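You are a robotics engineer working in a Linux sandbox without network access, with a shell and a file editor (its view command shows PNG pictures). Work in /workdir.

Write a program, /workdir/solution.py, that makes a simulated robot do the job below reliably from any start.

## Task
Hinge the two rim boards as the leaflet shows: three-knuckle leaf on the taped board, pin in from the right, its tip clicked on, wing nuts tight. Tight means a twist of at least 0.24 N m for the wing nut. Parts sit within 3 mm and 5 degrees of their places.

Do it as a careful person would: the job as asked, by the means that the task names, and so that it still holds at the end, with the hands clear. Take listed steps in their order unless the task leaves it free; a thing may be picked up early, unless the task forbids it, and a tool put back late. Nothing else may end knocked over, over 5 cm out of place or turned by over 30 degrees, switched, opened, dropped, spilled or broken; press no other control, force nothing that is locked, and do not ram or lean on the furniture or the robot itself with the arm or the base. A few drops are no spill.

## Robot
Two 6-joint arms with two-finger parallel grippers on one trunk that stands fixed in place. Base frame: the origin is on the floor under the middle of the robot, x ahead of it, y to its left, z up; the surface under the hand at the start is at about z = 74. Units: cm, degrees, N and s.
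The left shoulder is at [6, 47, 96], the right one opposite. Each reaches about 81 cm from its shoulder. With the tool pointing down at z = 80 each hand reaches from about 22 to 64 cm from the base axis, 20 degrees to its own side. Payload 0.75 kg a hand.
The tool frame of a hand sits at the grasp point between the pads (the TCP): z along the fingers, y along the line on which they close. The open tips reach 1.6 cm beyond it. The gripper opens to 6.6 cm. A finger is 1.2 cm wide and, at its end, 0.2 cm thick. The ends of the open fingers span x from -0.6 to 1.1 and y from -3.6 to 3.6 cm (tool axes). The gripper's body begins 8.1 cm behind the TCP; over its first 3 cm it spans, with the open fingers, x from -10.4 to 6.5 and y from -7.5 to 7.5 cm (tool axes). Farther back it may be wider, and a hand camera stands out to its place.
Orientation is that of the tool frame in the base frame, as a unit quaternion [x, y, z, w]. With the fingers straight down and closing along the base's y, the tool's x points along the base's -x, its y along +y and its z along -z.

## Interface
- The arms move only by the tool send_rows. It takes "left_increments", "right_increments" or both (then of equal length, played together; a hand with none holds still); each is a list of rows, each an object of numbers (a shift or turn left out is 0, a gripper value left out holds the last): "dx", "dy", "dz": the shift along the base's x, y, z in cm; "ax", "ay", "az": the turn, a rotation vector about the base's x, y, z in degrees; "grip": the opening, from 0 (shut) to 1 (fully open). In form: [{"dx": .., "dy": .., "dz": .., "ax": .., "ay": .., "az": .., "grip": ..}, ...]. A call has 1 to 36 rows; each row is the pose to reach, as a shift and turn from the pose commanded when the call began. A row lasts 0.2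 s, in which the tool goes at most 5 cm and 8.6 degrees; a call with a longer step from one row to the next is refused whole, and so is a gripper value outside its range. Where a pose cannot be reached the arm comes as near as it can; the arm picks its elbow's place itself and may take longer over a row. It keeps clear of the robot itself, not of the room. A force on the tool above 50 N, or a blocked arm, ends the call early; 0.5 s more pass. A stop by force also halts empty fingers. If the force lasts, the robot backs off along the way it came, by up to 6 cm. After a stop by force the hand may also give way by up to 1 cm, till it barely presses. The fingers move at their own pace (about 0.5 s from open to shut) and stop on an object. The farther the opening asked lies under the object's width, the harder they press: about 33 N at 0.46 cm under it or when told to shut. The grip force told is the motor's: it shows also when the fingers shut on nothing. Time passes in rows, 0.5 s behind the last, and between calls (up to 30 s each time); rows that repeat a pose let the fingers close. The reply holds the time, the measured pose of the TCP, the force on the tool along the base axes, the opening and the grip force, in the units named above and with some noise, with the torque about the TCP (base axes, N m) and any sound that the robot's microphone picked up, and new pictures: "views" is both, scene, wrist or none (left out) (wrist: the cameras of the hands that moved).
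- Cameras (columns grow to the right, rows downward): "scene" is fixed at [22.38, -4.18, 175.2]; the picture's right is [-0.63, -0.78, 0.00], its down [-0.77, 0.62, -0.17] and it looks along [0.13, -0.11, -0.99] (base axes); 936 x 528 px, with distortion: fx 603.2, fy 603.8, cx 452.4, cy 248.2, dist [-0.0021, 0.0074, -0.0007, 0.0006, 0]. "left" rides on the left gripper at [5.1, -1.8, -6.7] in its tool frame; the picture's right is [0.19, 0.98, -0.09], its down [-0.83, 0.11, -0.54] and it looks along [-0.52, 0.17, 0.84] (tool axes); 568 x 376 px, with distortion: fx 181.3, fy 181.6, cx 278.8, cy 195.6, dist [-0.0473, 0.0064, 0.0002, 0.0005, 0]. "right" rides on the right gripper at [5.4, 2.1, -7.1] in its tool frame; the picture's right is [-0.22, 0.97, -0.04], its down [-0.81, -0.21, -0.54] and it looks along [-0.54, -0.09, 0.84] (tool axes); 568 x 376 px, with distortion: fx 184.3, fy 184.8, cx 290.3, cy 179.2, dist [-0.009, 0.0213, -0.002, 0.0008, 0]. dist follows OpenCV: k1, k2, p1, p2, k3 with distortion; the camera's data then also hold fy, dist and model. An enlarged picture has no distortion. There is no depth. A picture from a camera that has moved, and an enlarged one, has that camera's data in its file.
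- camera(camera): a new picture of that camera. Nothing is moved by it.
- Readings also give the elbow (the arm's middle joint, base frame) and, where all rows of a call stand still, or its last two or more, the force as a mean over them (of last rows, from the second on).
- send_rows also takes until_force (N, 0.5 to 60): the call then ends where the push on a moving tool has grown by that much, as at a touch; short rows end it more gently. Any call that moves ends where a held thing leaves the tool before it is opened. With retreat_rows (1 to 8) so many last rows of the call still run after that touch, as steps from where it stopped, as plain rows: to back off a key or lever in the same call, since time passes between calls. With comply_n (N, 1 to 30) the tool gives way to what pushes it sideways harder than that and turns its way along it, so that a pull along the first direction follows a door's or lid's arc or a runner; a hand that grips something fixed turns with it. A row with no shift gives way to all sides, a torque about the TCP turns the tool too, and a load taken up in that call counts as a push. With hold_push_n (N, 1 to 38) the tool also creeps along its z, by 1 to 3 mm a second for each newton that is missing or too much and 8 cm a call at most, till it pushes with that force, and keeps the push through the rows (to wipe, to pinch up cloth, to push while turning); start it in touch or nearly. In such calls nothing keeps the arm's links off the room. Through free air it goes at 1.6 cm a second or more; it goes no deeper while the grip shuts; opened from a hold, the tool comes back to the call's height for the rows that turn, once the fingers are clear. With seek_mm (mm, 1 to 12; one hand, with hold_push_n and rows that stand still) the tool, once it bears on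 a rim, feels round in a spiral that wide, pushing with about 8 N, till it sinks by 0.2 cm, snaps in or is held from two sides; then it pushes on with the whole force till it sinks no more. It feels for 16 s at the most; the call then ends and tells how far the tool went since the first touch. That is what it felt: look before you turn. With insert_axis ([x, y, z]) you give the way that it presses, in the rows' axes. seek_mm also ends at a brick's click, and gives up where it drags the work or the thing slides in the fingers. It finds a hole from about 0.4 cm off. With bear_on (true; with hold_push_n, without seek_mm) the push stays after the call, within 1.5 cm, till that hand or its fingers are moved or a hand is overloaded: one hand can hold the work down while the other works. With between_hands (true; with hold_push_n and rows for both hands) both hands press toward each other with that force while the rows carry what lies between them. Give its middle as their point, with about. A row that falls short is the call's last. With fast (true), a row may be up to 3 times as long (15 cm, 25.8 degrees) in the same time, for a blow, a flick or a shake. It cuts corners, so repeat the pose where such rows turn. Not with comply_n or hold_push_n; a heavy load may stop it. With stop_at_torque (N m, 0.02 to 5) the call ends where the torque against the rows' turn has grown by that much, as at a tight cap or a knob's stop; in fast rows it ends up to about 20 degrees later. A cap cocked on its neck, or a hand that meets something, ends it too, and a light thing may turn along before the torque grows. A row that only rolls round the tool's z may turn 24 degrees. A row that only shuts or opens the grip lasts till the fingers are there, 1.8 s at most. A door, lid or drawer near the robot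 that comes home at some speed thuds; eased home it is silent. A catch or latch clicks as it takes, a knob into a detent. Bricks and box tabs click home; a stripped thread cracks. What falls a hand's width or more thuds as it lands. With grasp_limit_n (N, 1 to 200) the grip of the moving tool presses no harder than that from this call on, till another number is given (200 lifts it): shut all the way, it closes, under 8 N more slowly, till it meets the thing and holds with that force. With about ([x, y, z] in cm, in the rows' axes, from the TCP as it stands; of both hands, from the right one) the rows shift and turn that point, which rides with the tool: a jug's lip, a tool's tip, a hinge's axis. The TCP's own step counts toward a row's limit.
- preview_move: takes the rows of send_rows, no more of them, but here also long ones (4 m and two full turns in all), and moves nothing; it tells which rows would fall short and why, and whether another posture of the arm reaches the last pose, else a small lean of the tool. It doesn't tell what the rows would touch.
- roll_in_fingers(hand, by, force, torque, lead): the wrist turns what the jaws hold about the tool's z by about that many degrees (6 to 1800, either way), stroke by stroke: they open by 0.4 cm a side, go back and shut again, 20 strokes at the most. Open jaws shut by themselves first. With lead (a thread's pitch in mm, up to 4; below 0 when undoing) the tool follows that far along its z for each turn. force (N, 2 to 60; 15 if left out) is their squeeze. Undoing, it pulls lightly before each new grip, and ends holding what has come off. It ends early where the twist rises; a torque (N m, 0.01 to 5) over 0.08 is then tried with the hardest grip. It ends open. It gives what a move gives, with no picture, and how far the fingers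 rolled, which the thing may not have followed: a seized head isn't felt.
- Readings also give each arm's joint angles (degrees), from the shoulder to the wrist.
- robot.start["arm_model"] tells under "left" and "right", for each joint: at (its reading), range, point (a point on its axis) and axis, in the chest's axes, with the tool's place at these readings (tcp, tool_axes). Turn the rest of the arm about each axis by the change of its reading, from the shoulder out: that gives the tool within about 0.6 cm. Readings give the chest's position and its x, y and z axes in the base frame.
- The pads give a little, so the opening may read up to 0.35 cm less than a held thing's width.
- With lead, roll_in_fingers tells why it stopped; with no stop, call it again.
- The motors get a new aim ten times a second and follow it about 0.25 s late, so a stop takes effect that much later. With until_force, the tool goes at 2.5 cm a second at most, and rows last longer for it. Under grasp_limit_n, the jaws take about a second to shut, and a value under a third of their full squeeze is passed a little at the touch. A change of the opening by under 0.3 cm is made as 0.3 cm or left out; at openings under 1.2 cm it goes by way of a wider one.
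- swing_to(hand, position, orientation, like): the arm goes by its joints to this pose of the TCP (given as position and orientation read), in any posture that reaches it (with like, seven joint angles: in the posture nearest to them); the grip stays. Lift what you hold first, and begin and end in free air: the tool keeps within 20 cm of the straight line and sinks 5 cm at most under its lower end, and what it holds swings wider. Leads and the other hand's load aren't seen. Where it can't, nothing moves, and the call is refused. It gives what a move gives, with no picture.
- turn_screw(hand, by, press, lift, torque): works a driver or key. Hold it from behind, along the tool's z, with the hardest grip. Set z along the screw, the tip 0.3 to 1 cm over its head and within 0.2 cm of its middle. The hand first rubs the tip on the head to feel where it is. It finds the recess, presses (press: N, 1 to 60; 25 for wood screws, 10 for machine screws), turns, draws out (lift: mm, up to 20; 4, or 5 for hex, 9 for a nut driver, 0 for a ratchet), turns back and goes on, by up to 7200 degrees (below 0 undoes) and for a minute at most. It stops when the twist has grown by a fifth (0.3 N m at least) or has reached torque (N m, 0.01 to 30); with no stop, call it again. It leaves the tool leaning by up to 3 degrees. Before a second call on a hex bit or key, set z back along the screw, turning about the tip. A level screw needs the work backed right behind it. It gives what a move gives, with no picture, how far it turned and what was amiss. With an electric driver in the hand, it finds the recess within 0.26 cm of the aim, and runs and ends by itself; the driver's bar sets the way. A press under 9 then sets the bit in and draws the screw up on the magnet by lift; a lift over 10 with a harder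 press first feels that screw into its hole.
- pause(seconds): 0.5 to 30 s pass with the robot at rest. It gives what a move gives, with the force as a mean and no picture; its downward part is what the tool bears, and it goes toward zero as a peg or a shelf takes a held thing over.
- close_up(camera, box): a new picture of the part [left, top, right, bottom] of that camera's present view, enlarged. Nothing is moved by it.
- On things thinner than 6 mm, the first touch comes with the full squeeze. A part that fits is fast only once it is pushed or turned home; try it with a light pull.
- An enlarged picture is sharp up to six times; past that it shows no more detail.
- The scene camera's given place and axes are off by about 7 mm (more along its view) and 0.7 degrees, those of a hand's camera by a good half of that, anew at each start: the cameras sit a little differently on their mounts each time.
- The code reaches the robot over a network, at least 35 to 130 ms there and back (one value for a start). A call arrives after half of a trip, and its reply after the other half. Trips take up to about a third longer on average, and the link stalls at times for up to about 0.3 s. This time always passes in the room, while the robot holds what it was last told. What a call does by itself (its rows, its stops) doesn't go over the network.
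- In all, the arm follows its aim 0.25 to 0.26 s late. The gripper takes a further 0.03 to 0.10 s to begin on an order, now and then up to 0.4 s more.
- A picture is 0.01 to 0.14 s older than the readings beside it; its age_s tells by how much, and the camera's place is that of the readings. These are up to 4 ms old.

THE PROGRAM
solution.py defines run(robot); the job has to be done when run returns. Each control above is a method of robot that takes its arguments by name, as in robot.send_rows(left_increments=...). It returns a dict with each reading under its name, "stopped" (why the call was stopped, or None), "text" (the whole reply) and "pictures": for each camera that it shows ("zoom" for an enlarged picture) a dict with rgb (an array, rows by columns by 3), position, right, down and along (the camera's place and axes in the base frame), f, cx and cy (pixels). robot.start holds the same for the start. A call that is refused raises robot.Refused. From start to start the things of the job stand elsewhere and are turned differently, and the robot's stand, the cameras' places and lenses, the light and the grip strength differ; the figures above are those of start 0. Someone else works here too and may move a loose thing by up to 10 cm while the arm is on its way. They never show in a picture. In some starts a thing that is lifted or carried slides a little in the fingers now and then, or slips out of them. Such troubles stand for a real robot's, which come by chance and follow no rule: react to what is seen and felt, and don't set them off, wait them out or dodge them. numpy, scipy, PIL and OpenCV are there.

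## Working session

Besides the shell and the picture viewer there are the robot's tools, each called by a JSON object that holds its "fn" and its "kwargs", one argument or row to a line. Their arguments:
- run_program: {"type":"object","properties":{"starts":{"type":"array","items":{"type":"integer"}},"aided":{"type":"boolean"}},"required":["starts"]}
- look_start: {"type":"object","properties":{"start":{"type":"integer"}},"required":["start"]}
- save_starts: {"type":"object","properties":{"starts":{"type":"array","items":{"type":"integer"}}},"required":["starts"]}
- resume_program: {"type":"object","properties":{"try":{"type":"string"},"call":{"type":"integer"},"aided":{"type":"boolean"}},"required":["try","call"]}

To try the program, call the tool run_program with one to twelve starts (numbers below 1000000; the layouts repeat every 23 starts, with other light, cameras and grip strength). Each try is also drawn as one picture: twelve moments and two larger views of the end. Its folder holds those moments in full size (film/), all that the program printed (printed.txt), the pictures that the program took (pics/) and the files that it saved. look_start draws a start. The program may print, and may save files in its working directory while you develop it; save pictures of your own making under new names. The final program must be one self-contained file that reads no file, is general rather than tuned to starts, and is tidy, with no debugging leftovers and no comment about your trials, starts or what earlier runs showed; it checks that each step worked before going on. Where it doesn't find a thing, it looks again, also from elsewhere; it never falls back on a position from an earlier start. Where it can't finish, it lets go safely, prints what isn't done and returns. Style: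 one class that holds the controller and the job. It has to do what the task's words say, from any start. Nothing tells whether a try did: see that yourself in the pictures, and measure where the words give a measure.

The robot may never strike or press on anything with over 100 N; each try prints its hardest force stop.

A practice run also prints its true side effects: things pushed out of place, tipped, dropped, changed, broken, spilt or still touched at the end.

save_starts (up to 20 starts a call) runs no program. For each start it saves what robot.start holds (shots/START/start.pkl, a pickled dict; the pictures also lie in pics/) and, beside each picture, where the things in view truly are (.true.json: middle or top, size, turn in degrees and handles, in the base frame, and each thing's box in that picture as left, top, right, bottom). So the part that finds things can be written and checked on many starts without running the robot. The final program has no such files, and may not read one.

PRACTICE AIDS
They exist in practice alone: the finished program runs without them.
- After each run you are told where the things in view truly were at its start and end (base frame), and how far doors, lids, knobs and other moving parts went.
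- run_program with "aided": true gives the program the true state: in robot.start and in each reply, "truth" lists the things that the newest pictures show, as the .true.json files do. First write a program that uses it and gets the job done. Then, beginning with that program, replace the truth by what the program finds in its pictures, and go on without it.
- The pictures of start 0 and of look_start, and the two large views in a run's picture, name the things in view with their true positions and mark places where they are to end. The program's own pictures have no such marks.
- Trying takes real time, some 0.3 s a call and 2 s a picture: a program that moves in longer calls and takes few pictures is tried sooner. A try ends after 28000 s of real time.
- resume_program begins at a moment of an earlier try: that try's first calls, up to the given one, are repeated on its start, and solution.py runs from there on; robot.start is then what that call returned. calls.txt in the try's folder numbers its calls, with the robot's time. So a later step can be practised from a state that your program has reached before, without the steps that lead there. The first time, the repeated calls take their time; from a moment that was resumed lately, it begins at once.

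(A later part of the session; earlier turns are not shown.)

```bash
cd /workdir; cat src/40_base.py
```

```text
# ---------------------------------------------------------------- the job


class StageHinge:
    """The controller of the two arms and the job they do."""

    def __init__(self, robot):
        self.robot = robot
        self.state = robot.start
        self.lenses = robot.start["pictures"]
        self.scene_pose = make_view(self.lenses["scene"]).pose
        self.arms = [self.make_arm(hand) for hand in HANDS]
        self.left, self.right = self.arms
        self.board = self.table = self.table_colour = None
        self.loose, self.fitted, self.ghosts, self.heard = [], [], [], ""
        self.bare, self.rests = np.zeros((2, *GRID.shape[:2]), bool)
        self.heights = self.ceiling = np.full(GRID.shape[:2], 85.0, np.float32)
        self.random = np.random.default_rng(0)
        self.done = 0
        self.resize(1.0)

    def make_arm(self, hand):
        start = self.robot.start
        arm = SimpleNamespace(name=hand, aim=None, errors=np.zeros(9), load=None, parked=False)
        arm.side = 1 if hand == "left" else -1
        arm.shoulder = np.add(start["chest position"], start["arm_model"][hand]["point"][1])
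        arm.told_mount = inv(self.reading(arm)) @ make_view(self.lenses[hand]).pose
        arm.mount = arm.told_mount
        arm.drag = np.zeros((2, 6))
        arm.fingers_seen = arm.bearing = None
        return arm

    def resize(self, size):
        self.size = size
        self.shapes = {"board": board_shape(size), "leaf3": leaf_shape(size, 3),
                       "leaf2": leaf_shape(size, 2), "pin": pin_shape(size),
                       "tip": tip_shape(size), "nut": nut_shape(size),
                       "brackets": brackets_shape(size)}

    # ------------------------------------------------------------ where the hands are

    def reading(self, arm):
        pose = shift(*self.state[arm.name + "_position"])
        pose[:3, :3] = Rotation.from_quat(self.state[arm.name + "_orientation"]).as_matrix()
        return pose

    def joints(self, arm):
        return inverse(arm.shoulder, self.reading(arm))

    def width(self, arm):
        return self.state[arm.name + "_gripper_width"]

    @staticmethod
    def joint_errors(arm, q, errors):
        """True minus read joint angles: fixed offsets, and sag under the links' weight."""
        pose, slope = forward(arm.shoulder, q), np.zeros(6)
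        for joint, sag in zip((1, 3, 4), errors[6:]):
            lower = forward(arm.shoulder, q + np.eye(6)[joint])[2, 3] - pose[2, 3]
            slope[joint] = -sag * lower
        return errors[:6] + slope

    def true_pose(self, arm, q):
        return forward(arm.shoulder, q + self.joint_errors(arm, q, arm.errors))

    def tool(self, arm):
        return self.true_pose(arm, self.joints(arm))

    def solve(self, arm, pose):
        """The joint readings at which the tool truly has this pose."""
        q = inverse(arm.shoulder, pose)
        if np.isnan(q).any():
            raise RuntimeError(f"the {arm.name} hand does not reach that far")
        return q - self.joint_errors(arm, q - arm.errors[:6], arm.errors)

    # ------------------------------------------------------------ motion

    @staticmethod
    def lags(arm, q):
        """Joint readings minus commands at rest, after a rising and after a falling command."""
        lean, droop = np.radians([q[1], q[1] + q[2] - 90])
        lever = 6 * np.cos(lean) + 30 * np.sin(lean) + 18 * np.cos(droop) + 1
        return arm.drag + [[-0.1, 0.017 * lever - 0.4, 0.15, 0, 0, 0],
                           [0.1, 0.053 * lever + 0.6, 0.75, 0, 0, 0]]

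    def take_aim(self, arm):
        """Make the commanded pose known again, by commanding the arm to stay where it is."""
        if arm.aim is None:
            aim = self.joints(arm) - self.lags(arm, self.joints(arm)).mean(axis=0)
            pose = forward(arm.shoulder, aim)
            self.state = self.robot.swing_to(
                hand=arm.name, position=pose[:3, 3].tolist(),
                orientation=Rotation.from_matrix(pose[:3, :3]).as_quat().tolist())
            self.heard += self.state["text"].partition("heard:")[2]
            arm.aim = aim

    def play(self, moves, grip=None, **options):
        """Play (arm, joint commands) pairs together, a row for each command; False if cut short."""
        for first in range(0, len(moves[0][1]), 36):
            rows = {}
            for arm, path in moves:
                start = forward(arm.shoulder, arm.aim)
                changes = [gap(start, forward(arm.shoulder, q)) for q in path[first:first + 36]]
                extra = {} if grip is None else {"grip": float(np.clip(grip / OPEN, 0, 1))}
                rows[arm.name + "_increments"] = [
                    dict(zip(("dx", "dy", "dz", "ax", "ay", "az"), change.tolist()), **extra)
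                    for change in changes]
            self.state = self.robot.send_rows(**rows, **options)
            self.heard += self.state["text"].partition("heard:")[2]
            whole = not self.state["stopped"] and "out of reach" not in self.state["text"]
            for arm, path in moves:
                arm.aim, arm.parked = path[first:first + 36][-1], False
            if not whole:
                self.left.aim = self.right.aim = None
                return False
        return True

    def commands(self, arm, route, pace):
        """Commands that take the joints along a route, each joint led by its lag."""
        self.take_aim(arm)
        q, aim, path = self.joints(arm), arm.aim, []
        anchor, sense = q, np.zeros(6)
        for goal in route:
            going = np.abs(goal - anchor) > 0.1
            sense = np.where(going, np.sign(goal - anchor), sense)
            anchor = np.where(going, goal, anchor)
            rising, falling = self.lags(arm, goal)
            lag = (rising + falling + sense * (rising - falling)) / 2
            if np.abs(q - lag - aim).max() > 0.7:
                path += self.steps(arm, aim, q - lag, 1.0)
                aim = q - lag
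            path += self.steps(arm, aim, goal - lag, pace)
            q, aim = goal, goal - lag
        return path

    @staticmethod
    def steps(arm, start, end, pace):
        """Evenly spaced joint commands, each within pace times the longest row."""
        rates = [jacobian(arm.shoulder, start + t * (end - start)) @ (end - start)
                 for t in (0, 0.5, 1)]
        rows = max(max(norm(rate[:3]) / 4.5, norm(rate[3:]) / 7.8) for rate in rates)
        return list(np.linspace(start, end, int(rows / pace) + 2)[1:])

    def follow(self, arm, route, pace=1.0, **options):
        path = self.commands(arm, route, pace)
        return self.play([(arm, path + path[-1:] * 2)], **options)

    def glide(self, arm, goal, pace=0.4, **options):
        """Move the tool along a straight line."""
        start = self.tool(arm)
        change = gap(start, goal)
        count = int(max(norm(change[:3]) / 4.4, norm(change[3:]) / 7.6) / pace) + 1
        route = [self.solve(arm, nudged(start, change * (i + 1) / count)) for i in range(count)]
        return self.follow(arm, route, pace, **options)

    @staticmethod
    def shifted(arm, by):
        """The command moved without a turn: the arm follows small turns less finely."""
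        return inverse(arm.shoulder, shift(*by) @ forward(arm.shoulder, arm.aim))

    def recentred(self, arm, point, aside):
        """The command at which waist and elbow shift a point of the tool sideways."""
        q, step = self.joints(arm), np.zeros(6)
        slopes = jacobian(arm.shoulder, q + arm.errors[:6], point)[:3, :3]
        step[:3] = np.linalg.solve(slopes, aside).clip(-0.7, 0.7) * [0.6, 0, 0.6]
        slack = q - arm.aim - np.where(step > 0, *self.lags(arm, q))
        return arm.aim + step + slack * (slack * step > 0) * np.minimum(1, np.abs(step) / 0.15)

    def sink(self, arm, target, point, within, depth):
        """Ease a point of the tool down to a target and on by depth, unless it touches first.

        The point is kept within so much of the plumb line. Gives its last height.
        """
        self.take_aim(arm)
        least, pressed, corrections = np.inf, 0.0, 0
        while True:
            miss = target - apply(self.tool(arm), point)
            height, aside = -miss[2], miss * [1, 1, 0]
            pressed = max(0.0, pressed - 2 * max(0.0, least - height))
            least, spare = min(least, height), max(0.0, height - 0.35)
            log('  creep sink', height, aside[:2], pressed, (self.joints(arm) - arm.aim)[:3])  # DEV
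            leeway = within + 0.025 * (height < 0.15) + 0.2 * spare
            if height + depth < 0.06:
                return height
            if height > 0 and norm(aside) > leeway and corrections < 16:
                aim = self.recentred(arm, point, aside)
                corrections += 1 if height > 0.15 else 3
            elif pressed < (0.55 if height < 0.17 else 1.2):
                ahead = min(height + depth, 0.12 + 0.3 * spare, 0.3)
                aim, pressed = self.shifted(arm, -ahead * UP), pressed + ahead
            else:
                return height
            if not self.play([(arm, [aim])]):
                return (apply(self.tool(arm), point) - target)[2]

    def creep(self, arm, target, point, way, guided=0.0, step=0.15, give=0.55):
        """Ease a point of the tool along a line to a target; gives how far it falls short.

        The aim is corrected sideways after every step, except over the last stretch, on
        which the parts guide each other. The way ends early where it is blocked.
        """
        self.take_aim(arm)
        least, pressed, waited = np.inf, 0.0, 0
        while True:
            miss = target - apply(self.tool(arm), point)
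            short = miss @ way
            aside = (miss - short * way) * (short > guided)
            pressed = max(0.0, pressed - 2 * max(0.0, least - short))
            least = min(least, short)
            log('  creep', short, miss - short * way, pressed)  # DEV
            if short < 0.04 or pressed > give:
                return short
            waited = waited + 1 if norm(aside) > 0.06 and waited < 3 else 0
            ahead = 0.03 if waited else min(step, short + 0.02)
            pressed += ahead
            aim = self.shifted(arm, ahead * way + 0.6 * aside.clip(-0.25, 0.25))
            if not self.play([(arm, [aim])]):
                return (target - apply(self.tool(arm), point)) @ way

    def grip(self, arm, width, **options):
        self.take_aim(arm)
        self.play([(arm, [arm.aim] * 3)], grip=width, **options)
        return self.width(arm)

    def travel(self, arm, goal, **options):
        """Go by the joints to a pose, lifting the hand and its load over what is in the way."""
        start, end = self.joints(arm), self.solve(arm, goal)
        route = np.array([start] + self.steps(arm, start, end, 0.6 if arm.load else 0.85))
        points = np.vstack(hand_points(self.width(arm)))
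        if arm.load:
            points = np.vstack([points, apply(arm.load.hold, corners_of(self.shapes[arm.load.kind]))])
        spots = apply(np.array([self.true_pose(arm, q) for q in route]), points)
        lever = np.radians(norm((spots - arm.shoulder)[..., :2], axis=-1))
        need = ((lookup(self.ceiling, spots) - spots[..., 2]) / lever).max(axis=1).clip(0, 20)
        lift = np.minimum(np.maximum.accumulate(need), np.maximum.accumulate(need[::-1])[::-1])
        route = np.vstack([route - np.outer(lift, SHOULDER), end])
        if not self.follow(arm, route, **options):
            return False
        last, q = end - route[-3:-1][int(lift[-1] > 0)], self.joints(arm)
        surprise = q - arm.aim - self.lags(arm, q)
        arm.drag += 0.2 * np.clip(surprise, -0.6, 0.6) * [last > 0.5, last < -0.5]
        if max(-surprise[0, :3].min(), surprise[1, :3].max()) > 0.9:
            log('NOTE aim off', arm.name, q - arm.aim)  # DEV
            arm.aim = None
        return True

    def other(self, arm):
        return self.right if arm is self.left else self.left

    def shaded(self, arm, q, points):
        """Which points an arm in this posture hides from the scene camera."""
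        eye = self.scene_pose[:3, 3]
        centres, radii = arm_balls(arm.shoulder, q)
        along = (points - eye) @ (centres - eye).T / norm(points - eye, axis=-1, keepdims=True)
        return ((along > 0) & (norm(centres - eye, axis=1) ** 2 - along ** 2 < radii ** 2)).any(-1)

    def park(self, arm):
        """Fold an arm away, to where it hides the least of the table."""
        if not arm.parked:
            self.withdraw(arm)
            table = box(range(28, 68, 3), range(-36, 36, 3), [75])
            poses = [shift(*arm.shoulder) @ turn(z=-arm.side * bearing) @ pointing((21, 0, z), 0, 0)
                     for z in (2, -5) for bearing in (0, 20, 40, 55)]
            self.travel(arm, min(poses, key=lambda pose: self.shaded(
                arm, inverse(arm.shoulder, pose), table).sum()))
            arm.parked = True

    # ------------------------------------------------------------ pictures

    def photo(self, arm, target, radius):
        """An enlarged picture round a point, by an arm's camera or (None) the scene camera."""
        name = arm.name if arm else "scene"
        lens = self.lenses[name]
        x, y, z = apply(inv(self.tool(arm) @ arm.mount if arm else self.scene_pose), target)
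        size, z = np.array(lens["rgb"].shape[1::-1]), max(z, 1.0)
        bend = 1 + lens.get("dist", [0])[0] * min(1.5, (x * x + y * y) / (z * z))
        half = size * np.clip(radius * lens["f"] / z / size[1], 1 / 12, 0.45)
        middle = np.array([lens["cx"], lens["cy"]]) + lens["f"] * bend * np.array([x, y]) / z
        middle = np.clip(middle, half, size - half - 1)
        reply = self.robot.close_up(camera=name, box=np.r_[middle - half, middle + half].tolist())
        view = make_view(reply["pictures"]["zoom"])
        view.pose = self.tool(arm) @ arm.mount if arm else self.scene_pose
        for other in self.arms:
            view.blockers.append((finger_shape(self.width(other)),
                                  inv(view.pose) @ self.tool(other), 0.08))
        return view

    @staticmethod
    def refit(views, shape, pose, spread, reaches=(16, 10, 6, 4, 3, 3), count=300):
        """A shape's pose fitted to pictures: the pose, its covariance and its support."""
        items = [(view, shape, lambda x, back=inv(view.pose): back @ nudged(pose, x), count)
                 for view in views]
        change, covariance, support = fit_edges(items, spread, reaches)
        return nudged(pose, change), covariance, support.mean()

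    # ------------------------------------------------------------ calibration

    def spot_board(self, arm):
        """Look for the blue tape, and for the outline of the boards round it."""
        top = 77.5
        view = self.photo(arm, (50, 0, top), 45)
        red, green, blue = np.moveaxis(cv2.GaussianBlur(view.rgb, (0, 0), 1), 2, 0)
        mask = np.uint8((blue > 1.1 * red + 4) & (green > 0.95 * red))
        _, _, stats, centres = cv2.connectedComponentsWithStats(mask)
        for index in 1 + np.argsort(-stats[1:, cv2.CC_STAT_AREA])[:3]:
            ray = view.pose[:3, :3] @ np.r_[(centres[index] - view.centre) / view.f, 1]
            tape = view.pose[:3, 3] + ray * (top - view.pose[2, 3]) / ray[2]
            if stats[index, cv2.CC_STAT_AREA] < 25 or norm(tape[:2]) > 90:
                continue
            near = self.photo(arm, tape - (8, 0, 0), 16)
            poses = [shift(*tape) @ shift(-8) @ turn(z=yaw) for yaw in range(-60, 61, 3)]
            _, pose, size = max(((*hit, size) for size in np.arange(0.9, 1.15, 0.03)
                                 for hit in search(near, board_shape(size), poses, 9, 0.3)),
                                key=lambda hit: hit[0], default=(0, poses[0], 1))
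            change, _, support = fit_edges(
                [(near, board_shape(size), lambda x: inv(near.pose) @ nudged(pose, x)
                  @ np.diag([1 + x[6]] * 3 + [1]), 500)], [1, 1, 0.2, 2, 2, 3, 0.02])
            if support[0] > 0.55:
                pose = nudged(pose, change)
                self.board = shift(*pose[:3, 3]) @ turn(z=heading(pose[:, 0]))
                self.resize(size * (1 + change[6]))
                return True
        return False

    def find_board(self):
        for arm in self.arms:
            self.park(arm)
        if self.spot_board(None):
            return
        for arm in self.arms:
            self.travel(arm, pointing((38, arm.side * 12, 108), 0, 10))
            if self.spot_board(arm):
                return
            self.park(arm)
        raise RuntimeError("the boards were not found")

    def sight_board(self, arm, rough):
        """The boards' pose as this arm's camera sees it now, with covariance and support."""
        shape = self.shapes["board"]
        view = self.photo(arm, self.board[:3, 3], 14)
        guesses = [self.board]
        if rough:
            poses = [self.board @ turn(z=yaw) for yaw in (0, -3, 3, -6, 6, -9, 9)]
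            guesses += [pose for lift in (0, -1.5, 1.5) for _, pose
                        in search(view, shape, shift(z=lift) @ poses, 5, 0.35, keep=2)]
        fits = [self.refit([view], shape, guess, [1, 1, 1, 3, 3, 3], reaches, 600)
                for guess in guesses
                for reaches in ((40, 25, 16, 10, 6, 4, 3, 3), (14, 10, 6, 4, 3, 3))]
        return view, *max(fits, key=lambda fit: fit[2])

    def calibrate(self):
        """Find the joints' errors, the cameras' places and the kit's size from board views."""
        sights, guess = [], (self.board, self.size)
        for arm in self.arms:
            self.park(self.other(arm))
            views = []
            for back, side, height, swing, tilt, roll in (
                    (14, 0, 17, 0, 8, 0), (10, 0, 12, 0, 15, 0), (4, 0, 12, 20, 32, 30),
                    (2, 0, 12, 0, 30, 100), (0, 0, 9, 0, 35, 160), (0, 0, 9, 25, 38, 180),
                    (20, 12, 12, -35, 5, 0), (20, -12, 12, 35, 5, 0), (4, 0, 12, -20, 32, -30),
                    (2, 0, 12, 0, 30, -100), (0, 0, 9, -25, 38, 180), (2, 0, 18, 0, 35, -160)):
                bearing = heading(self.board[:3, 3] - arm.shoulder)
                spot = self.board[:3, 3] + apply(turn(z=bearing), (-back, side, height))
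                pose = pointing(spot, bearing + swing, tilt, roll)
                while norm(apply(pose, (0, 0, -HAND)) - arm.shoulder) > 58:
                    pose = shift(*apply(turn(z=bearing), (-1, 0, 0))) @ pose
                if joint_room(self.solve(arm, pose)) < 0:
                    continue
                self.travel(arm, pose)
                view, seen, covariance, support = self.sight_board(arm, len(views) < 4)
                if support > 0.6:
                    views.append(view)
                    covariance = 4 * covariance + np.diag([0.03] * 3 + [0.12] * 3) ** 2
                    sights.append((arm, self.joints(arm), inv(view.pose) @ seen, self.size,
                                   inv(np.linalg.cholesky(covariance))))
                    self.adjust(sights, *guess)
            if len(views) < 5:
                raise RuntimeError(f"the {arm.name} camera does not see the boards")
            self.measure_fingers(arm)
            for _ in range(2):
                misfits = self.adjust(sights, *guess)
                sights = [sight for sight, misfit in zip(sights, misfits) if misfit < 6]
        self.sights = sights

    def measure_fingers(self, arm):
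        """Find the fingertips in the hand camera's frame."""
        shots = []
        for width in (1.5, 4, OPEN):
            shape = finger_shape(self.grip(arm, width))
            view = self.photo(arm, apply(self.tool(arm), (0.5, 0, 0.5)), 1.2 + width / 3)
            view.blockers = []
            shots.append((view, shape))
        best = 0.5
        for mount in (shift(z=z) @ arm.mount for z in (0, -0.3, 0.3)):
            change, _, support = fit_edges(
                [(*shot, lambda x: inv(nudged(mount, x)), 400) for shot in shots],
                [0.2] * 3 + [0.3] * 3, (45, 30, 20, 13, 8, 5, 3, 3))
            if support.mean() > best:
                best = support.mean()
                arm.fingers_seen = apply(inv(nudged(mount, change)), FINGER_END)

    def adjust(self, sights, board, size):
        """Fit the arms' errors and the boards' pose and size; gives each sight's misfit."""
        spread = np.r_[[0.7, 0.7, 0.7, 3, 3, 3, 0.3, 1, 1] * 2, [0.4] * 12, 2, 2, 1, 3, 0.02]

        def misfit(x):
            values = x * spread
            self.board = nudged(board, np.r_[values[30:33], 0, 0, values[33]])
            self.size = size + values[34]
            rows = [x]
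            for index, arm in enumerate(self.arms):
                arm.errors = values[9 * index:][:9]
                arm.mount = nudged(arm.told_mount, values[18 + 6 * index:])
                if arm.fingers_seen is not None:
                    rows.append((apply(arm.mount, arm.fingers_seen) - FINGER_END) / 0.015)
            for arm, q, seen, assumed, weight in sights:
                seen = shift(*seen[:3, 3] * (self.size / assumed - 1)) @ seen
                row = weight @ gap(self.board, self.true_pose(arm, q) @ arm.mount @ seen)
                rows.append(row / (1 + row @ row / 25) ** 0.25)
            return rows

        best = least_squares(lambda x: np.concatenate(misfit(x)), 0 * spread, method="lm", ftol=1e-4)
        rows = misfit(best.x)
        self.resize(self.size)
        return norm(rows[-len(sights):], axis=1)
```

```bash
cd /workdir; cat src/55_locate.py src/60_plan.py src/70_handle.py src/90_job.py
```

```text
    # ------------------------------------------------------------ looking at the hinge

    def locate(self, arm, part, spots, spread, guesses=None):
        """Refit the boards or a part on them to pictures round (spot, radius) pairs."""
        shape = self.shapes[part.kind]
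        others = [(other.kind, other.pose) for other in self.fitted if other.pose is not part.pose]
        others += [(hand.load.kind, self.load_pose(hand)) for hand in self.arms if hand.load]
        extent = norm(np.ptp(corners_of(shape), axis=0))
        shots = [(self.photo(arm, spot, radius), int(150 * max(extent / radius, 1.5)))
                 for spot, radius in spots]
        for view, _ in shots:
            view.blockers += [(self.shapes[kind], inv(view.pose) @ pose, 0.04) for kind, pose in others]
        fits = []
        for guess in guesses or [part.pose]:
            items = [(view, shape, lambda x, back=inv(view.pose): back @ nudged(guess, x), count)
                     for view, count in shots]
            change, _, support = fit_edges(items, spread, (16, 10, 6, 4, 4, 4))
            fits.append((nudged(guess, change), support.max()))
        pose, support = max(fits, key=lambda fit: fit[1]); log('locate', part.kind, gap(part.pose, pose), support); [show(i[0], [(shape, pose)], 'loc') for i in items]  # DEV
        return max(fits, key=lambda fit: fit[1])

    def locate_board(self, arm, *spots, spread=(0.15, 0.15, 0.1, 0.3, 0.3, 0.5)):
        board = make_part("board", self.board)
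        return self.locate(arm, board, [(self.board[:3, 3], 13), *spots], spread)[0]

    def axis_end(self, leaf, side):
        """The left (1) or right (-1) end of a leaf's hinge axis, z pointing into the knuckles."""
        return leaf @ shift(0, side * HINGE_END * self.size, AXIS_HEIGHT * self.size) @ turn(x=90 * side)

    def sight_hinge(self, arm, side):
        leaf = self.fitted[0]
        spots = [(self.middle("leaf3", leaf.pose), 6), (self.axis_end(leaf.pose, side)[:3, 3], 2.5)]
        end = self.axis_end(self.locate(arm, leaf, spots, (0.15, 0.15, 0.1, 0.3, 0.3, 1))[0], side)
        end[:3, :3] = self.axis_end(self.board, side)[:3, :3]
        return end

    def cap_seat(self, part):
        return self.axis_end(self.fitted[0].pose, 1 if part.kind == "tip" else -1)

    def standoff(self, part):
        """How far the pin's head or its tip stands out from the knuckles."""
        return -(inv(self.cap_seat(part)) @ part.pose)[2, 3]

    def locate_cap(self, arm, part):
        """Find the pin's head or its tip on the hinge's axis; False if it is not seen."""
        end, last = self.cap_seat(part), self.standoff(part)
        guesses = [end @ shift(z=-out) for out in np.arange(max(0, last - 1.6), abs(last) + 2.1, 0.2)]
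        pose, support = self.locate(
            arm, make_part("tip", part.pose), [(apply(end, (0, 0, -1.3 - last)), 3)],
            (0.15, 0.2, 0.08, 2, 2, 3), guesses)
        if support > 0.5:
            part.pose = pose
        return support > 0.5

    def watch_pin(self, arm, end):
        """Bring the other hand's camera beside the held pin, whose own hand sees little of its point.

        Gives the correction that makes this camera agree about the end of the hinge, or None.
        """
        helper, spot = self.other(arm), apply(end, (0, 0, -3))
        poses, costs, rays = self.viewpoints(helper, spot + UP, (13, 18, 25))
        centres, radii = arm_balls(arm.shoulder, self.joints(arm))
        hand = apply(poses, np.vstack(hand_points(OPEN)))
        costs[(norm(hand[:, :, None] - centres, axis=3) - radii).min(axis=(1, 2)) < 5] = np.inf
        lengths = norm(rays, axis=1)
        costs += (6 * rays[:, 2] + 3 * np.abs(rays @ end[:3, 2])) / lengths + lengths / 12
        if np.isinf(costs.min()) or not self.travel(helper, poses[costs.argmin()], grip=OPEN):
            return None
        board = self.locate_board(helper, (self.board[:3, 3], 6), spread=[0.3] * 3 + [1] * 3)
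        return shift(*(end - self.axis_end(self.fitted[0].pose, -1))[:3, 3]) @ self.board @ inv(board)

    def check_pin(self, arm, correction):
        """Measure how the held pin points, with the cameras of both hands."""
        pose, shape = self.load_pose(arm), self.shapes["pin"]
        spot = apply(pose, (0, 0, PIN_LENGTH * self.size - 1))
        views = [self.photo(arm, self.middle("pin", pose), 6.5), self.photo(arm, spot, 3.5),
                 self.photo(self.other(arm), spot, 3.5)]
        views[2].pose = correction @ views[2].pose
        guesses = [nudged(pose, np.r_[0, 0, 0, dip * self.tool(arm)[:3, 1]]) for dip in range(-9, 10)]
        seen, _, support = max((self.refit(views, shape, guess, [0.05] * 3 + [2] * 3) for guess in guesses),
                               key=lambda fit: fit[2])
        log('pin check', support, gap(self.board, correction @ self.board), gap(pose, seen)); [show(v, [(shape, seen)], 'pin') for v in views]  # DEV
        if support > 0.5:
            arm.load.hold = inv(self.tool(arm)) @ seen

    def locate_nut(self, arm, nut):
        """Find how a nut on its stud is turned; gives its height over the boards, if it is there."""
        guesses = [nut.pose @ turn(z=yaw) for yaw in range(0, 180, 15)]
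        pose, support = self.locate(arm, nut, [(self.middle("nut", nut.pose), 2.6)],
                                    (0.15, 0.15, 0.2, 2, 2, 10), guesses)
        if support < 0.4 or norm((pose - nut.pose)[:2, 3]) > 0.5 or angle(pose[:3, 2], UP) > 10:
            return None
        nut.pose = shift(*pose[:2, 3], nut.pose[2, 3]) @ turn(z=heading(pose[:, 0]))
        return pose[2, 3] - self.board[2, 3]

    # ------------------------------------------------------------ planning

    def pose_costs(self, arm, poses, widths, away, stretch=0.0):
        """How awkward tool poses are, if the hand comes from away; infinite if impossible."""
        costs = np.full(poses.shape[:-2], np.inf)
        live = poses[..., 2, 2] < -0.3
        poses, widths = poses[live], np.broadcast_to(widths, live.shape)[live]
        q, q_away = (inverse(arm.shoulder, shift(*offset) @ poses) - arm.errors[:6]
                     for offset in ((0, 0, 0), away))
        room = np.minimum(joint_room(q), joint_room(q_away)) + stretch
        reached = (room > 0) & (np.abs(q - q_away).max(axis=1) < 70)
        live[live] = reached
        poses = poses[reached]
        fingers, body = (apply(poses, points) for points in hand_points(widths[reached]))
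        touch = (fingers[..., 2] - lookup(self.heights, fingers)).min(axis=1)
        clear = (body[..., 2] - lookup(self.ceiling, body)).min(axis=1)
        costs[live] = np.where((touch > -0.06) & (clear > 0), 8 / (room[reached] + 3)
                               + 0.5 / (np.abs(clear) + 0.5) + 2 * (1 + poses[:, 2, 2]), np.inf)
        return costs

    def grip_costs(self, kind, places, away, margin, stretch=0.0):
        """For each place of a part, arm and grip: the least cost, and which spin has it."""
        grips = grips_for(kind, self.size)
        poses = places[:, None, None] @ spins(kind)[:, None] @ grips.poses
        widths = np.minimum(grips.widths + margin, OPEN)
        costs = np.stack([self.pose_costs(arm, poses, widths, away, stretch) for arm in self.arms], axis=1)
        return costs.min(axis=2) + grips.costs / 2, costs.argmin(axis=2)

    def stops(self, part):
        """Free places where a part can be put down to be taken anew."""
        x, y, _ = np.moveaxis(apply(inv(self.board), GRID), 2, 0)
        free = (self.heights < self.table + 0.1) & (x > -21) & (x < 8) & (y > -23) & (y < 26)
        room = cv2.distanceTransform(np.uint8(free & ~self.rests), cv2.DIST_L2, 5) * CELL
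        ease = np.minimum(room, 6) - 10 * cv2.blur(np.float32(~self.bare), (31, 31)) - 99 * (room < 2.6)
        spots = []
        for wish in ((34, 0), (36, -14), (36, 14), (30, -24), (44, -20), (40, 0), (42, 20)):
            merit = ease - 0.25 * norm(GRID[..., :2] - wish, axis=2)
            for spot in spots:
                merit -= 99 * (norm(GRID[..., :2] - spot[:2], axis=2) < 4)
            if merit.max() > -50:
                spots.append(GRID.reshape(-1, 3)[merit.argmax()] + UP * self.table)
        if part.kind.startswith("leaf"):
            spots.append(apply(part.pose, (2.2 * self.size, 0, 0)))
        places = np.array([shift(*spot) @ turn(z=yaw) @ stance for spot in spots
                           for stance in stances(part.kind, self.size)[:1 + (part.kind == "nut")]
                           for yaw in range(0, 360, 15)]).reshape(-1, 4, 4)
        if part.kind == "nut":
            places = np.vstack([places, [self.board @ shift(-8 * self.size, y) @ turn(z=yaw)
                                         for y in (-3, 3) for yaw in range(0, 360, 15)]])
        corners = corners_of(self.shapes[part.kind])
        hull = box(*np.linspace(corners.min(axis=0), corners.max(axis=0), 7).T)
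        points = apply(places, hull)
        under = lookup(grown(self.heights, 0.6), points).max(axis=1)
        return places[under < np.maximum(points[..., 2].min(axis=1), self.table) + 0.5]

    def plan(self, part, seats, away, penalty, doubt, leeway):
        """The first move of the cheapest way to a seat, directly or by putting the part down.

        doubt is how much chance may add to a grip's cost, so that one that failed gives way;
        leeway narrows the margins that are kept to other things and to the joints' limits.
        """
        kind, grips = part.kind, grips_for(part.kind, self.size)
        self.chart(part, leeway)
        (here,), (spin,) = self.grip_costs(kind, part.pose[None], 3 * UP, 0.7, 1.4 * leeway)
        here += self.random.uniform(0, doubt, here.shape)
        if kind == "nut" and part.rolled:
            here += 25 * (1 + (part.pose @ grips.poses)[:, 2, 2])
        final = self.grip_costs(kind, shift(z=0.1 * leeway) @ seats, away, 0.4)[0].min(axis=0)
        final += [[penalty(arm, grip) for grip in grips.poses] for arm in self.arms]
        total, drops = (here + final)[None], [None]
        if total.min() > REGRIP:
            stops = self.stops(part)
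            retake = self.grip_costs(kind, stops, 3 * UP, 1.4)[0]
            rocks = np.array([0, -10, 10, -20, 20, -28, 28] if kind in ("nut", "tip") else [0, 0])
            falls = np.array([0, 0.8]) if kind.startswith("leaf") else 0 * rocks
            drops = np.array([stops @ turn(y=rock) for rock in rocks])
            lowest = apply(drops, corners_of(self.shapes[kind]))[..., 2].min(axis=-1)
            drops[..., 2, 3] += lowest[0] - lowest + falls[:, None]
            leave = np.array([self.grip_costs(kind, places, 3 * UP, 1.4)[0] + REGRIP + extra
                              for places, extra in zip(drops, (rocks / 20) ** 2 + 3 * falls)])
            rest = final
            for _ in range(3):
                onward = leave + (retake + rest).min(axis=(1, 2))[:, None, None]
                rest = np.minimum(final, onward.min(axis=(0, 1), initial=np.inf))
            total = np.concatenate([total, here + onward.reshape(-1, *here.shape)])
            drops = [None, *drops.reshape(-1, 4, 4)]
        stop, hand, grip = np.unravel_index(total.argmin(), total.shape)
        move = SimpleNamespace(cost=total.min(), arm=self.arms[hand], width=grips.widths[grip],
                               grip=spins(kind)[spin[hand, grip]] @ grips.poses[grip], stop=None)
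        if stop:
            places = drops[stop] @ spins(kind)
            opening = min(move.width + 1.4, OPEN)
            move.stop = places[self.pose_costs(move.arm, places @ move.grip, opening, 3 * UP).argmin()]
        return move

    # ------------------------------------------------------------ taking and putting down

    def load_pose(self, arm):
        return self.tool(arm) @ arm.load.hold

    def holding(self, arm):
        return abs(self.width(arm) - arm.load.width) < 0.35

    def rise(self, arm, height=3.0, **options):
        self.glide(arm, shift(z=height) @ self.tool(arm), 0.25, **options)

    def lower(self, arm, goal, point=FINGER_END, within=0.08, depth=0.0):
        """Come straight down to a pose, slowly at the last; gives how far above it the tool is."""
        if not self.glide(arm, shift(z=0.8) @ goal, 0.15):
            return np.inf
        return self.sink(arm, apply(goal, point), point, within, depth)

    def check_load(self, arm):
        """Measure how the load sits in the fingers; False if it is not there."""
        load = arm.load
        shape = self.shapes[load.kind]
        if not self.holding(arm):
            return False
        extent = norm(np.ptp(corners_of(shape), axis=0)) / 2
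        pose = self.load_pose(arm)
        view = self.photo(arm, self.middle(load.kind, pose), extent + 0.3)
        pivot = self.tool(arm) @ shift(*FINGER_END - 0.3 * UP)
        best = (pose, None, 0)
        rolls = (0, 18, -18) if load.kind == "nut" else (0,)
        for slid, turned, roll in product((0, 0.25, -0.25), (0, 7, -7, 15, -15), rolls):
            guess = pivot @ shift(z=slid) @ turn(y=turned) @ inv(pivot) @ pose @ turn(z=roll)
            best = max(best, self.refit([view], shape, guess, [0.1] * 3 + [3] * 3,
                                        (24, 16, 10, 6, 4, 4, 4)), key=lambda fit: fit[2])
            if best[2] > 0.78:
                break
        log('load', load.kind, self.width(arm), best[2], gap(load.hold, inv(self.tool(arm)) @ best[0])); show(view, [(shape, best[0])], 'load')  # DEV
        if best[2] > 0.4:
            load.hold = inv(self.tool(arm)) @ best[0]
        return best[2] > 0.4

    def pick(self, move, part):
        """Take a part and lift it; False if it has moved, or is not held as planned."""
        arm, before = move.arm, part.pose
        self.park(self.other(arm))
        if not self.travel(arm, shift(z=3) @ part.pose @ move.grip, grip=OPEN):
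            return False
        if not self.sight(arm, part, 0.8):
            part.unseen += 1
            if part.unseen != 2:
                return False
        if norm(gap(before, part.pose) / ([1] * 3 + [15] * 3)) > 1:
            return False
        goal = part.pose @ move.grip
        self.grip(arm, min(move.width + 1.0, OPEN))
        if self.lower(arm, goal, depth=0.6 * (part.kind == "nut" and part.rolled)) > 0.35:
            log('NOTE pick blocked')  # DEV
            self.rise(arm)
            return False
        log('at grip', gap(goal @ shift(*FINGER_END), self.tool(arm) @ shift(*FINGER_END)))  # DEV
        self.grip(arm, 0)
        hold = inv(self.tool(arm)) @ part.pose
        hold[1, 3] -= apply(hold @ move.grip, FINGER_END)[1]
        arm.load = SimpleNamespace(kind=part.kind, hold=hold, width=move.width - 0.1)
        if self.holding(arm):
            self.rise(arm)
            if self.check_load(arm):
                self.forget(part)
                self.note_rest(part)
                return True
            if self.width(arm) > 0.12:
                self.glide(arm, shift(z=0.3) @ goal, 0.1)
        log('LOST AT PICK', self.width(arm), move.width)  # DEV
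        self.let_go(arm, min(move.width + 1.0, OPEN) - self.width(arm))
        self.rise(arm)
        return False

    def let_go(self, arm, margin=1.0):
        """Open the fingers gently; the part as it was held last."""
        part = make_part(arm.load.kind, self.load_pose(arm))
        width, arm.load = self.width(arm), None
        self.grip(arm, width + 0.1)
        self.grip(arm, width + margin)
        return part

    def put_down(self, arm, stop, goal):
        """Set the load on a stop with the tool at a goal; failing that, on whatever is under it."""
        if stop is not None and self.travel(arm, shift(z=3) @ goal):
            corners = corners_of(self.shapes[arm.load.kind])
            low, level = (apply(pose, corners)[:, 2].min() for pose in (goal @ arm.load.hold, stop))
            self.lower(arm, shift(z=max(level - low, 0)) @ goal, within=0.4, depth=0.1)
            log('at drop', gap(stop, self.load_pose(arm)))  # DEV
        elif self.width(arm) > 0.12:
            self.creep(arm, self.tool(arm)[:3, 3] - 15 * UP, np.zeros(3), -UP, 15, 0.25, 0.8)
        self.loose.insert(0, self.let_go(arm, 1.3))
        self.rise(arm)
        self.chart()

    def rake(self, part):
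        """Catch a small part that no proper grip reaches, and drag it to a nearer or freer place."""
        corners = apply(part.pose, corners_of(self.shapes[part.kind]))
        middle = self.middle(part.kind, part.pose)
        spot = np.r_[middle[:2], corners[:, 2].min()]
        width = 2 * norm(corners - middle, axis=1).max() + 0.5
        poses = np.array([pointing(spot, bearing, tilt) @ shift(-0.013 * tilt, 0, 0.004 * tilt - 0.2)
                          @ turn(z=roll) @ shift(*-FINGER_END) for bearing, tilt, roll
                          in product(range(0, 360, 10), range(0, 66, 5), (0, 180))])
        chance = self.random.uniform(0, 0.3, len(poses))
        arm, costs = min(((arm, self.pose_costs(arm, poses, width, 3 * UP) + chance) for arm in self.arms),
                         key=lambda choice: choice[1].min())
        log('RAKE', costs.min(), arm.name, poses[costs.argmin()][:3, 2])  # DEV
        if np.isinf(costs.min()):
            return False
        goal, pulls = poses[costs.argmin()], ring(6, 0)
        lanes = lookup(grown(self.heights, 2.4), np.linspace(spot, spot + pulls, 8)) > spot[2] + 0.4
        pull = pulls[(3 * lanes.sum(axis=0) + norm(spot + pulls - arm.shoulder, axis=1)).argmin()]
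        self.park(self.other(arm))
        if self.travel(arm, shift(z=3) @ goal, grip=width) and self.lower(arm, goal, within=0.2) < 0.5:
            self.grip(arm, (1.5 if part.kind == "nut" else 1.2) * self.size)
            self.glide(arm, shift(*pull + 0.15 * UP) @ goal, 0.1)
            part.pose = shift(*pull) @ part.pose
            self.grip(arm, self.width(arm) + 0.1)
            self.grip(arm, width)
        self.rise(arm)
        return True

    def fetch(self, kind, seats, away, penalty):
        """Get a part into a hand, held so that it can go to one of the seats; gives the arm."""
        setbacks = 0
        for _ in range(30):
            part = self.find(kind)
            middle = self.middle(kind, part.pose)
            if part.unseen > 2 or not self.confirm(part):
                log('GHOST', kind, middle)  # DEV
                self.ghosts.append((kind, middle))
                self.forget(part)
                self.survey()
                continue
            for leeway in (0, 1, 2.5):
                move = self.plan(part, seats, away, penalty, setbacks, leeway)
                if move.cost < 40:
                    break
            log('plan', kind, move.cost, move.arm.name, move.width, angle((part.pose @ move.grip)[:3, 2], -UP), None if move.stop is None else (move.stop[:3, 3], round(angle(move.stop[:3, 2], UP)), round(angle((move.stop @ move.grip)[:3, 2], -UP))))  # DEV
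            if np.isinf(move.cost):
                if kind not in ("nut", "tip") or not self.rake(part):
                    self.forget(part)
                    self.loose.append(part)
                    self.survey()
            elif not self.pick(move, part):
                setbacks += 1
            elif move.stop is None:
                return move.arm
            else:
                self.put_down(move.arm, move.stop, move.stop @ move.grip)
        raise RuntimeError(f"the {NAMES[kind]} could not be picked up")

    def present(self, arm, seats, away):
        """Carry the load to the seat that suits the arm best, stopping short by away."""
        self.chart()
        for slack in (0.15, 0.4):
            poses = shift(z=slack) @ seats[:, None] @ spins(arm.load.kind) @ inv(arm.load.hold)
            costs = self.pose_costs(arm, poses, self.width(arm), away, 2.5)
            if np.isfinite(costs.min()):
                return self.travel(arm, shift(*away) @ poses.reshape(-1, 4, 4)[costs.argmin()])
        return False

    def aligned(self, arm, seat):
        """The tool pose that brings a round load to a seat with the least turn."""
        pose = self.load_pose(arm)
        pose = turn(*np.degrees(np.cross(pose[:3, 2], seat[:3, 2]))) @ pose
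        pose[:3, 3] = seat[:3, 3]
        return pose @ inv(arm.load.hold)

    def unload(self, arm):
        """Put what the hand may still hold down on a free place."""
        if arm.load and self.width(arm) > 0.12:
            self.chart()
            stops = self.stops(make_part(arm.load.kind, self.load_pose(arm)))
            stops = (stops[:, None] @ spins(arm.load.kind)).reshape(-1, 4, 4)
            goals = shift(z=0.2) @ stops @ inv(arm.load.hold)
            costs = self.pose_costs(arm, goals, self.width(arm) + 1.3, 3 * UP)
            if np.isfinite(costs).any():
                self.put_down(arm, stops[costs.argmin()], goals[costs.argmin()])
            else:
                self.put_down(arm, None, None)
        arm.load = None

    def deliver(self, kind, seats, away, offer, penalty):
        """Fetch a part and offer it to one of its seats until it goes on; gives the arm."""
        seats = np.array(seats)
        for _ in range(6):
            arm = self.fetch(kind, seats, away, penalty)
            for _ in range(4):
                if not (self.present(arm, seats, away) and self.check_load(arm)):
                    break
                if offer(arm):
                    return arm
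                log('OFFER FAILED', kind)  # DEV
            log('UNLOAD', kind, self.width(arm))  # DEV
            self.unload(arm)
            if self.width(arm) < 0.12:
                self.survey()
        raise RuntimeError(f"the {NAMES[kind]} does not go on")

    # ------------------------------------------------------------ the whole job

    def agenda(self):
        """The steps in the leaflet's order; each gives True once it is seen to be done."""
        steps = [("three-knuckle leaf on the taped board", lambda: self.fit_leaf("leaf3")),
                 ("two-knuckle leaf on the other board", lambda: self.fit_leaf("leaf2")),
                 ("pin in from the right", self.fit_pin), ("tip clicked on", self.fit_tip)]
        for (row, x), (hand, y) in product((("far", STUD_X), ("near", -STUD_X)),
                                           (("left", STUD_Y), ("right", -STUD_Y))):
            steps.append((f"{row} {hand} wing nut tight", lambda x=x, y=y: self.fit_nut(x, y)))
        return steps + [("pin's head home", self.settle_pin)]

    def prepare(self):
        self.find_board()
        self.calibrate()
        self.align_scene()
        self.survey()

    def assemble(self):
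        for name, step in self.agenda()[len(self.fitted):]:
            if not any(step() for _ in range(4)):
                raise RuntimeError(f"four attempts failed at: {name}")
            self.done += 1
            checkpoint(f's{self.done}')  # DEV

    def run(self):
        try:
            if self.table is None:  # DEV
                self.prepare(); checkpoint('s0')  # DEV
            self.assemble()
        except (RuntimeError, self.robot.Refused) as error:
            traceback.print_exc(file=sys.stdout)  # DEV
            print(f"Stopped: {error}.")
            print("Not done:", "; ".join(name for name, _ in self.agenda()[self.done:]))
        for arm in self.arms:
            try:
                self.unload(arm)
                self.park(arm)
            except (RuntimeError, self.robot.Refused) as error:
                print(f"The {arm.name} hand could not be taken clear: {error}.")
```

```bash
cd /workdir; cat dev/wrap.py | head -120; cat dev/ed.py; grep -nE "pin start|pin short|pin check|standoff|OFFER|UNLOAD|Stopped|END|tip short|bear|Error" runs/054_start174/out.txt | cut -c1-160 | head -60
```

```text
# ======== development wrapper
import pickle, sys, time, os, traceback, copy
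np.set_printoptions(precision=2,suppress=True,linewidth=200)
class Rec:
    def __init__(s,robot,n=0):
        s._r=robot; s.start=robot.start; s.Refused=robot.Refused; s.n=n; s.calls=[]
    def __getattr__(s,name):
        def f(**kw):
            try: o=getattr(s._r,name)(**kw)
            except s.Refused as e: print('  REFUSED',name,e); raise
            s.n+=1; s.calls.append((s.n,name,kw,{k:v for k,v in o.items() if k!='pictures'}))
            if o.get('truth'): s.truth=o['truth']
            ex=[l for l in o['text'].split('\n') if not l.startswith(('left_','right_','chest','t:','left joints','right joints','taken','stops so far')) and 'times; it has' not in l and 'mean' not in l]
            if ex: print(f'  #{s.n}',ex)
            return o
        return f
def log(*a): print(f'#{JOB.robot.n}',*[round(float(x),3) if isinstance(x,(float,np.floating)) else x for x in a])
_photo=StageHinge.photo
def photo(self,arm,target,radius):
    v=_photo(self,arm,target,radius); v.n=self.robot.n; v.cam=arm.name if arm else 'scene'
    os.makedirs('v',exist_ok=True)
    pickle.dump(dict(vars(v),rgb=cv2.imencode('.jpg',v.rgb.astype('u1'),[1,97,cv2.IMWRITE_JPEG_SAMPLING_FACTOR,cv2.IMWRITE_JPEG_SAMPLING_FACTOR_444])[1],tools=[self.tool(a) for a in self.arms],widths=[self.width(a) for a in self.arms],board=self.board,size=self.size),open(f'v/{v.n:04d}.pkl','wb'))
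    return v
StageHinge.photo=photo
def show(view,items,tag=''):
    im=np.clip(view.rgb[:,:,::-1]*1.25,0,255).astype('u1').copy()
    for sh,T in items:
        T=inv(view.pose)@T; p,_=outline(view,sh,T,500)
        for u in project(view,apply(T,p)): im[int(round(u[1])),int(round(u[0]))]=(0,255,0)
    os.makedirs('o',exist_ok=True); cv2.imwrite(f'o/{view.n:04d}_{tag}.jpg',im)
def checkpoint(tag):
    d={k:v for k,v in vars(JOB).items() if k!='robot'}
    pickle.dump((JOB.robot.n,d),open(f'ck_{tag}.pkl','wb')); log('CHECKPOINT',tag,'t',JOB.state['t'],'real',round(time.time()-T0))
def begin(robot,resume=None):
    global JOB,T0
    T0=time.time(); sys.stdout=open('out.txt','w',buffering=1)
    if resume:
        n,d=pickle.load(open('/workdir/runs/'+resume,'rb')); JOB=StageHinge.__new__(StageHinge); vars(JOB).update(d); JOB.robot=Rec(robot,n); JOB.resize(JOB.size); [vars(p).setdefault("unseen",0) for p in JOB.loose]
    else: JOB=StageHinge(Rec(robot))
    return JOB
def upgrade(j):
    j.table=j.board[2,3]-3.7*j.size; j.loose,j.fitted,j.ghosts=[],[],[]; j.bare=np.zeros(GRID.shape[:2],bool); j.heights=j.ceiling=np.full(GRID.shape[:2],85.0,np.float32)
def tr(name,near):
    c=[t for t in JOB.robot.truth if name in t['name']] if isinstance(JOB.robot.truth,list) else JOB.robot.truth
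    t=min(c,key=lambda t:norm(np.array(t['centre'])-near)) if c else None
    return t and (t['centre'],t['yaw'],t['tilt'],t['foot_top_z'])
def st(a,tag=''):
    j=JOB; T=inv(j.board)@j.tool(a); log(tag,'tool',T[:3,3],'load',apply(T,a.load.hold[:3,3]) if a.load else '','F',np.array(j.state[a.name+'_force']),np.array(j.state[a.name+'_torque']),'w',j.width(a))
_play=StageHinge.play
def play(self,moves,grip=None,**o):
    r=_play(self,moves,grip,**o)
    with open('lags.txt','a') as f:
        for a,_ in moves:
            if a.aim is not None: print(self.robot.n,a.side,*a.aim,*self.joints(a),*self.state[a.name+'_force'],*self.state[a.name+'_torque'],file=f)
    return r
StageHinge.play=play
def go(robot,ck=None):
    j=begin(robot,ck)
    if ck and 'ck_cal' in ck: upgrade(j)
    j.heard=''; j.random=getattr(j,'random',np.random.default_rng(0)); j.done=len(j.fitted)
    for a in j.arms: a.bearing=None
    try:
        if ck and 'ck_cal' in ck: j.align_scene(); j.survey(); checkpoint('s0')
        j.run()
    except Exception: traceback.print_exc(file=sys.stdout)
    log('END',j.done,'t',j.state['t'],'real',round(time.time()-T0))
def sub(f,a,b,n=1):
    f='/workdir/src/'+f; s=open(f).read(); assert a in s,(f,a); open(f,'w').write(s.replace(a,b,n))
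def redef(f,name,text,ind='    '):
    import re
    f='/workdir/src/'+f; s=open(f).read(); m=re.search(r'^(%s@staticmethod\n)?%sdef %s\(.*?(?=^\n+(%s|)(def |@static|# ---)|\Z)'%(ind,ind,name,ind),s,re.S|re.M); assert m,name
    open(f,'w').write(s[:m.start()]+text.lstrip('\n')+s[m.end():])
86:#193 OFFER FAILED leaf2
122:#243 pin check 0.767 [ 0.29 -0.1   0.04  0.11 -0.03 -0.14] [-0.01 -0.    0.03  1.7  -0.24  0.8 ]
123:#248 pin check 0.752 [ 0.29 -0.1   0.04  0.11 -0.03 -0.14] [-0.01 -0.01  0.01 -0.05 -0.01 -0.05]
152:#277 NOTE pin start failed
242:#363 pin short 0.03
244:#368 standoff 0.18
264:#391 bear right 0.501 [ 0.92 -0.    1.17] [ 0.98 -0.    0.19]
346:#475 tip short 1.258
347:#476 OFFER FAILED tip
371:#502 tip short -0.012
413:#551 bear left 0.544 [0.92 0.   1.17] [0.98 0.   0.19]
441:#579 bear right 0.501 [ 0.92 -0.    1.17] [ 0.98 -0.    0.19]
531:#676 bear left 0.544 [0.92 0.   1.17] [0.98 0.   0.19]
579:#724 bear right 0.501 [ 0.92 -0.    1.17] [ 0.98 -0.    0.19]
639:#790 bear left 0.544 [0.92 0.   1.17] [0.98 0.   0.19]
668:#819 bear right 0.501 [ 0.92 -0.    1.17] [ 0.98 -0.    0.19]
726:#884 bear left 0.544 [0.92 0.   1.17] [0.98 0.   0.19]
759:#917 bear right 0.501 [ 0.92 -0.    1.17] [ 0.98 -0.    0.19]
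840:#1005 bear left 0.544 [0.92 0.   1.17] [0.98 0.   0.19]
872:#1037 bear right 0.501 [ 0.92 -0.    1.17] [ 0.98 -0.    0.19]
935:#1107 bear left 0.544 [0.92 0.   1.17] [0.98 0.   0.19]
971:#1143 bear right 0.501 [ 0.92 -0.    1.17] [ 0.98 -0.    0.19]
1039:#1218 bear left 0.544 [0.92 0.   1.17] [0.98 0.   0.19]
1076:#1255 bear right 0.501 [ 0.92 -0.    1.17] [ 0.98 -0.    0.19]
1141:#1327 bear left 0.544 [0.92 0.   1.17] [0.98 0.   0.19]
1172:#1358 bear right 0.501 [ 0.92 -0.    1.17] [ 0.98 -0.    0.19]
1236:#1429 bear left 0.544 [0.92 0.   1.17] [0.98 0.   0.19]
1268:#1461 bear right 0.501 [ 0.92 -0.    1.17] [ 0.98 -0.    0.19]
1331:#1531 bear left 0.544 [0.92 0.   1.17] [0.98 0.   0.19]
1366:#1566 bear right 0.501 [ 0.92 -0.    1.17] [ 0.98 -0.    0.19]
1437:#1651 bear right 0.501 [ 0.92 -0.    1.17] [ 0.98 -0.    0.19]
1509:#1725 tip short -0.009
1539:#1762 bear left 0.544 [0.92 0.   1.17] [0.98 0.   0.19]
1576:#1799 bear right 0.501 [ 0.92 -0.    1.17] [ 0.98 -0.    0.19]
1637:#1867 bear left 0.544 [0.92 0.   1.17] [0.98 0.   0.19]
1678:#1908 bear right 0.501 [ 0.92 -0.    1.17] [ 0.98 -0.    0.19]
1765:#2010 bear right 0.501 [ 0.92 -0.    1.17] [ 0.98 -0.    0.19]
1837:#2084 tip short 0.04
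1890:Stopped: it found no way there; nothing moved.
1892:#2107 END 3 t 2426.6 real 2915
```

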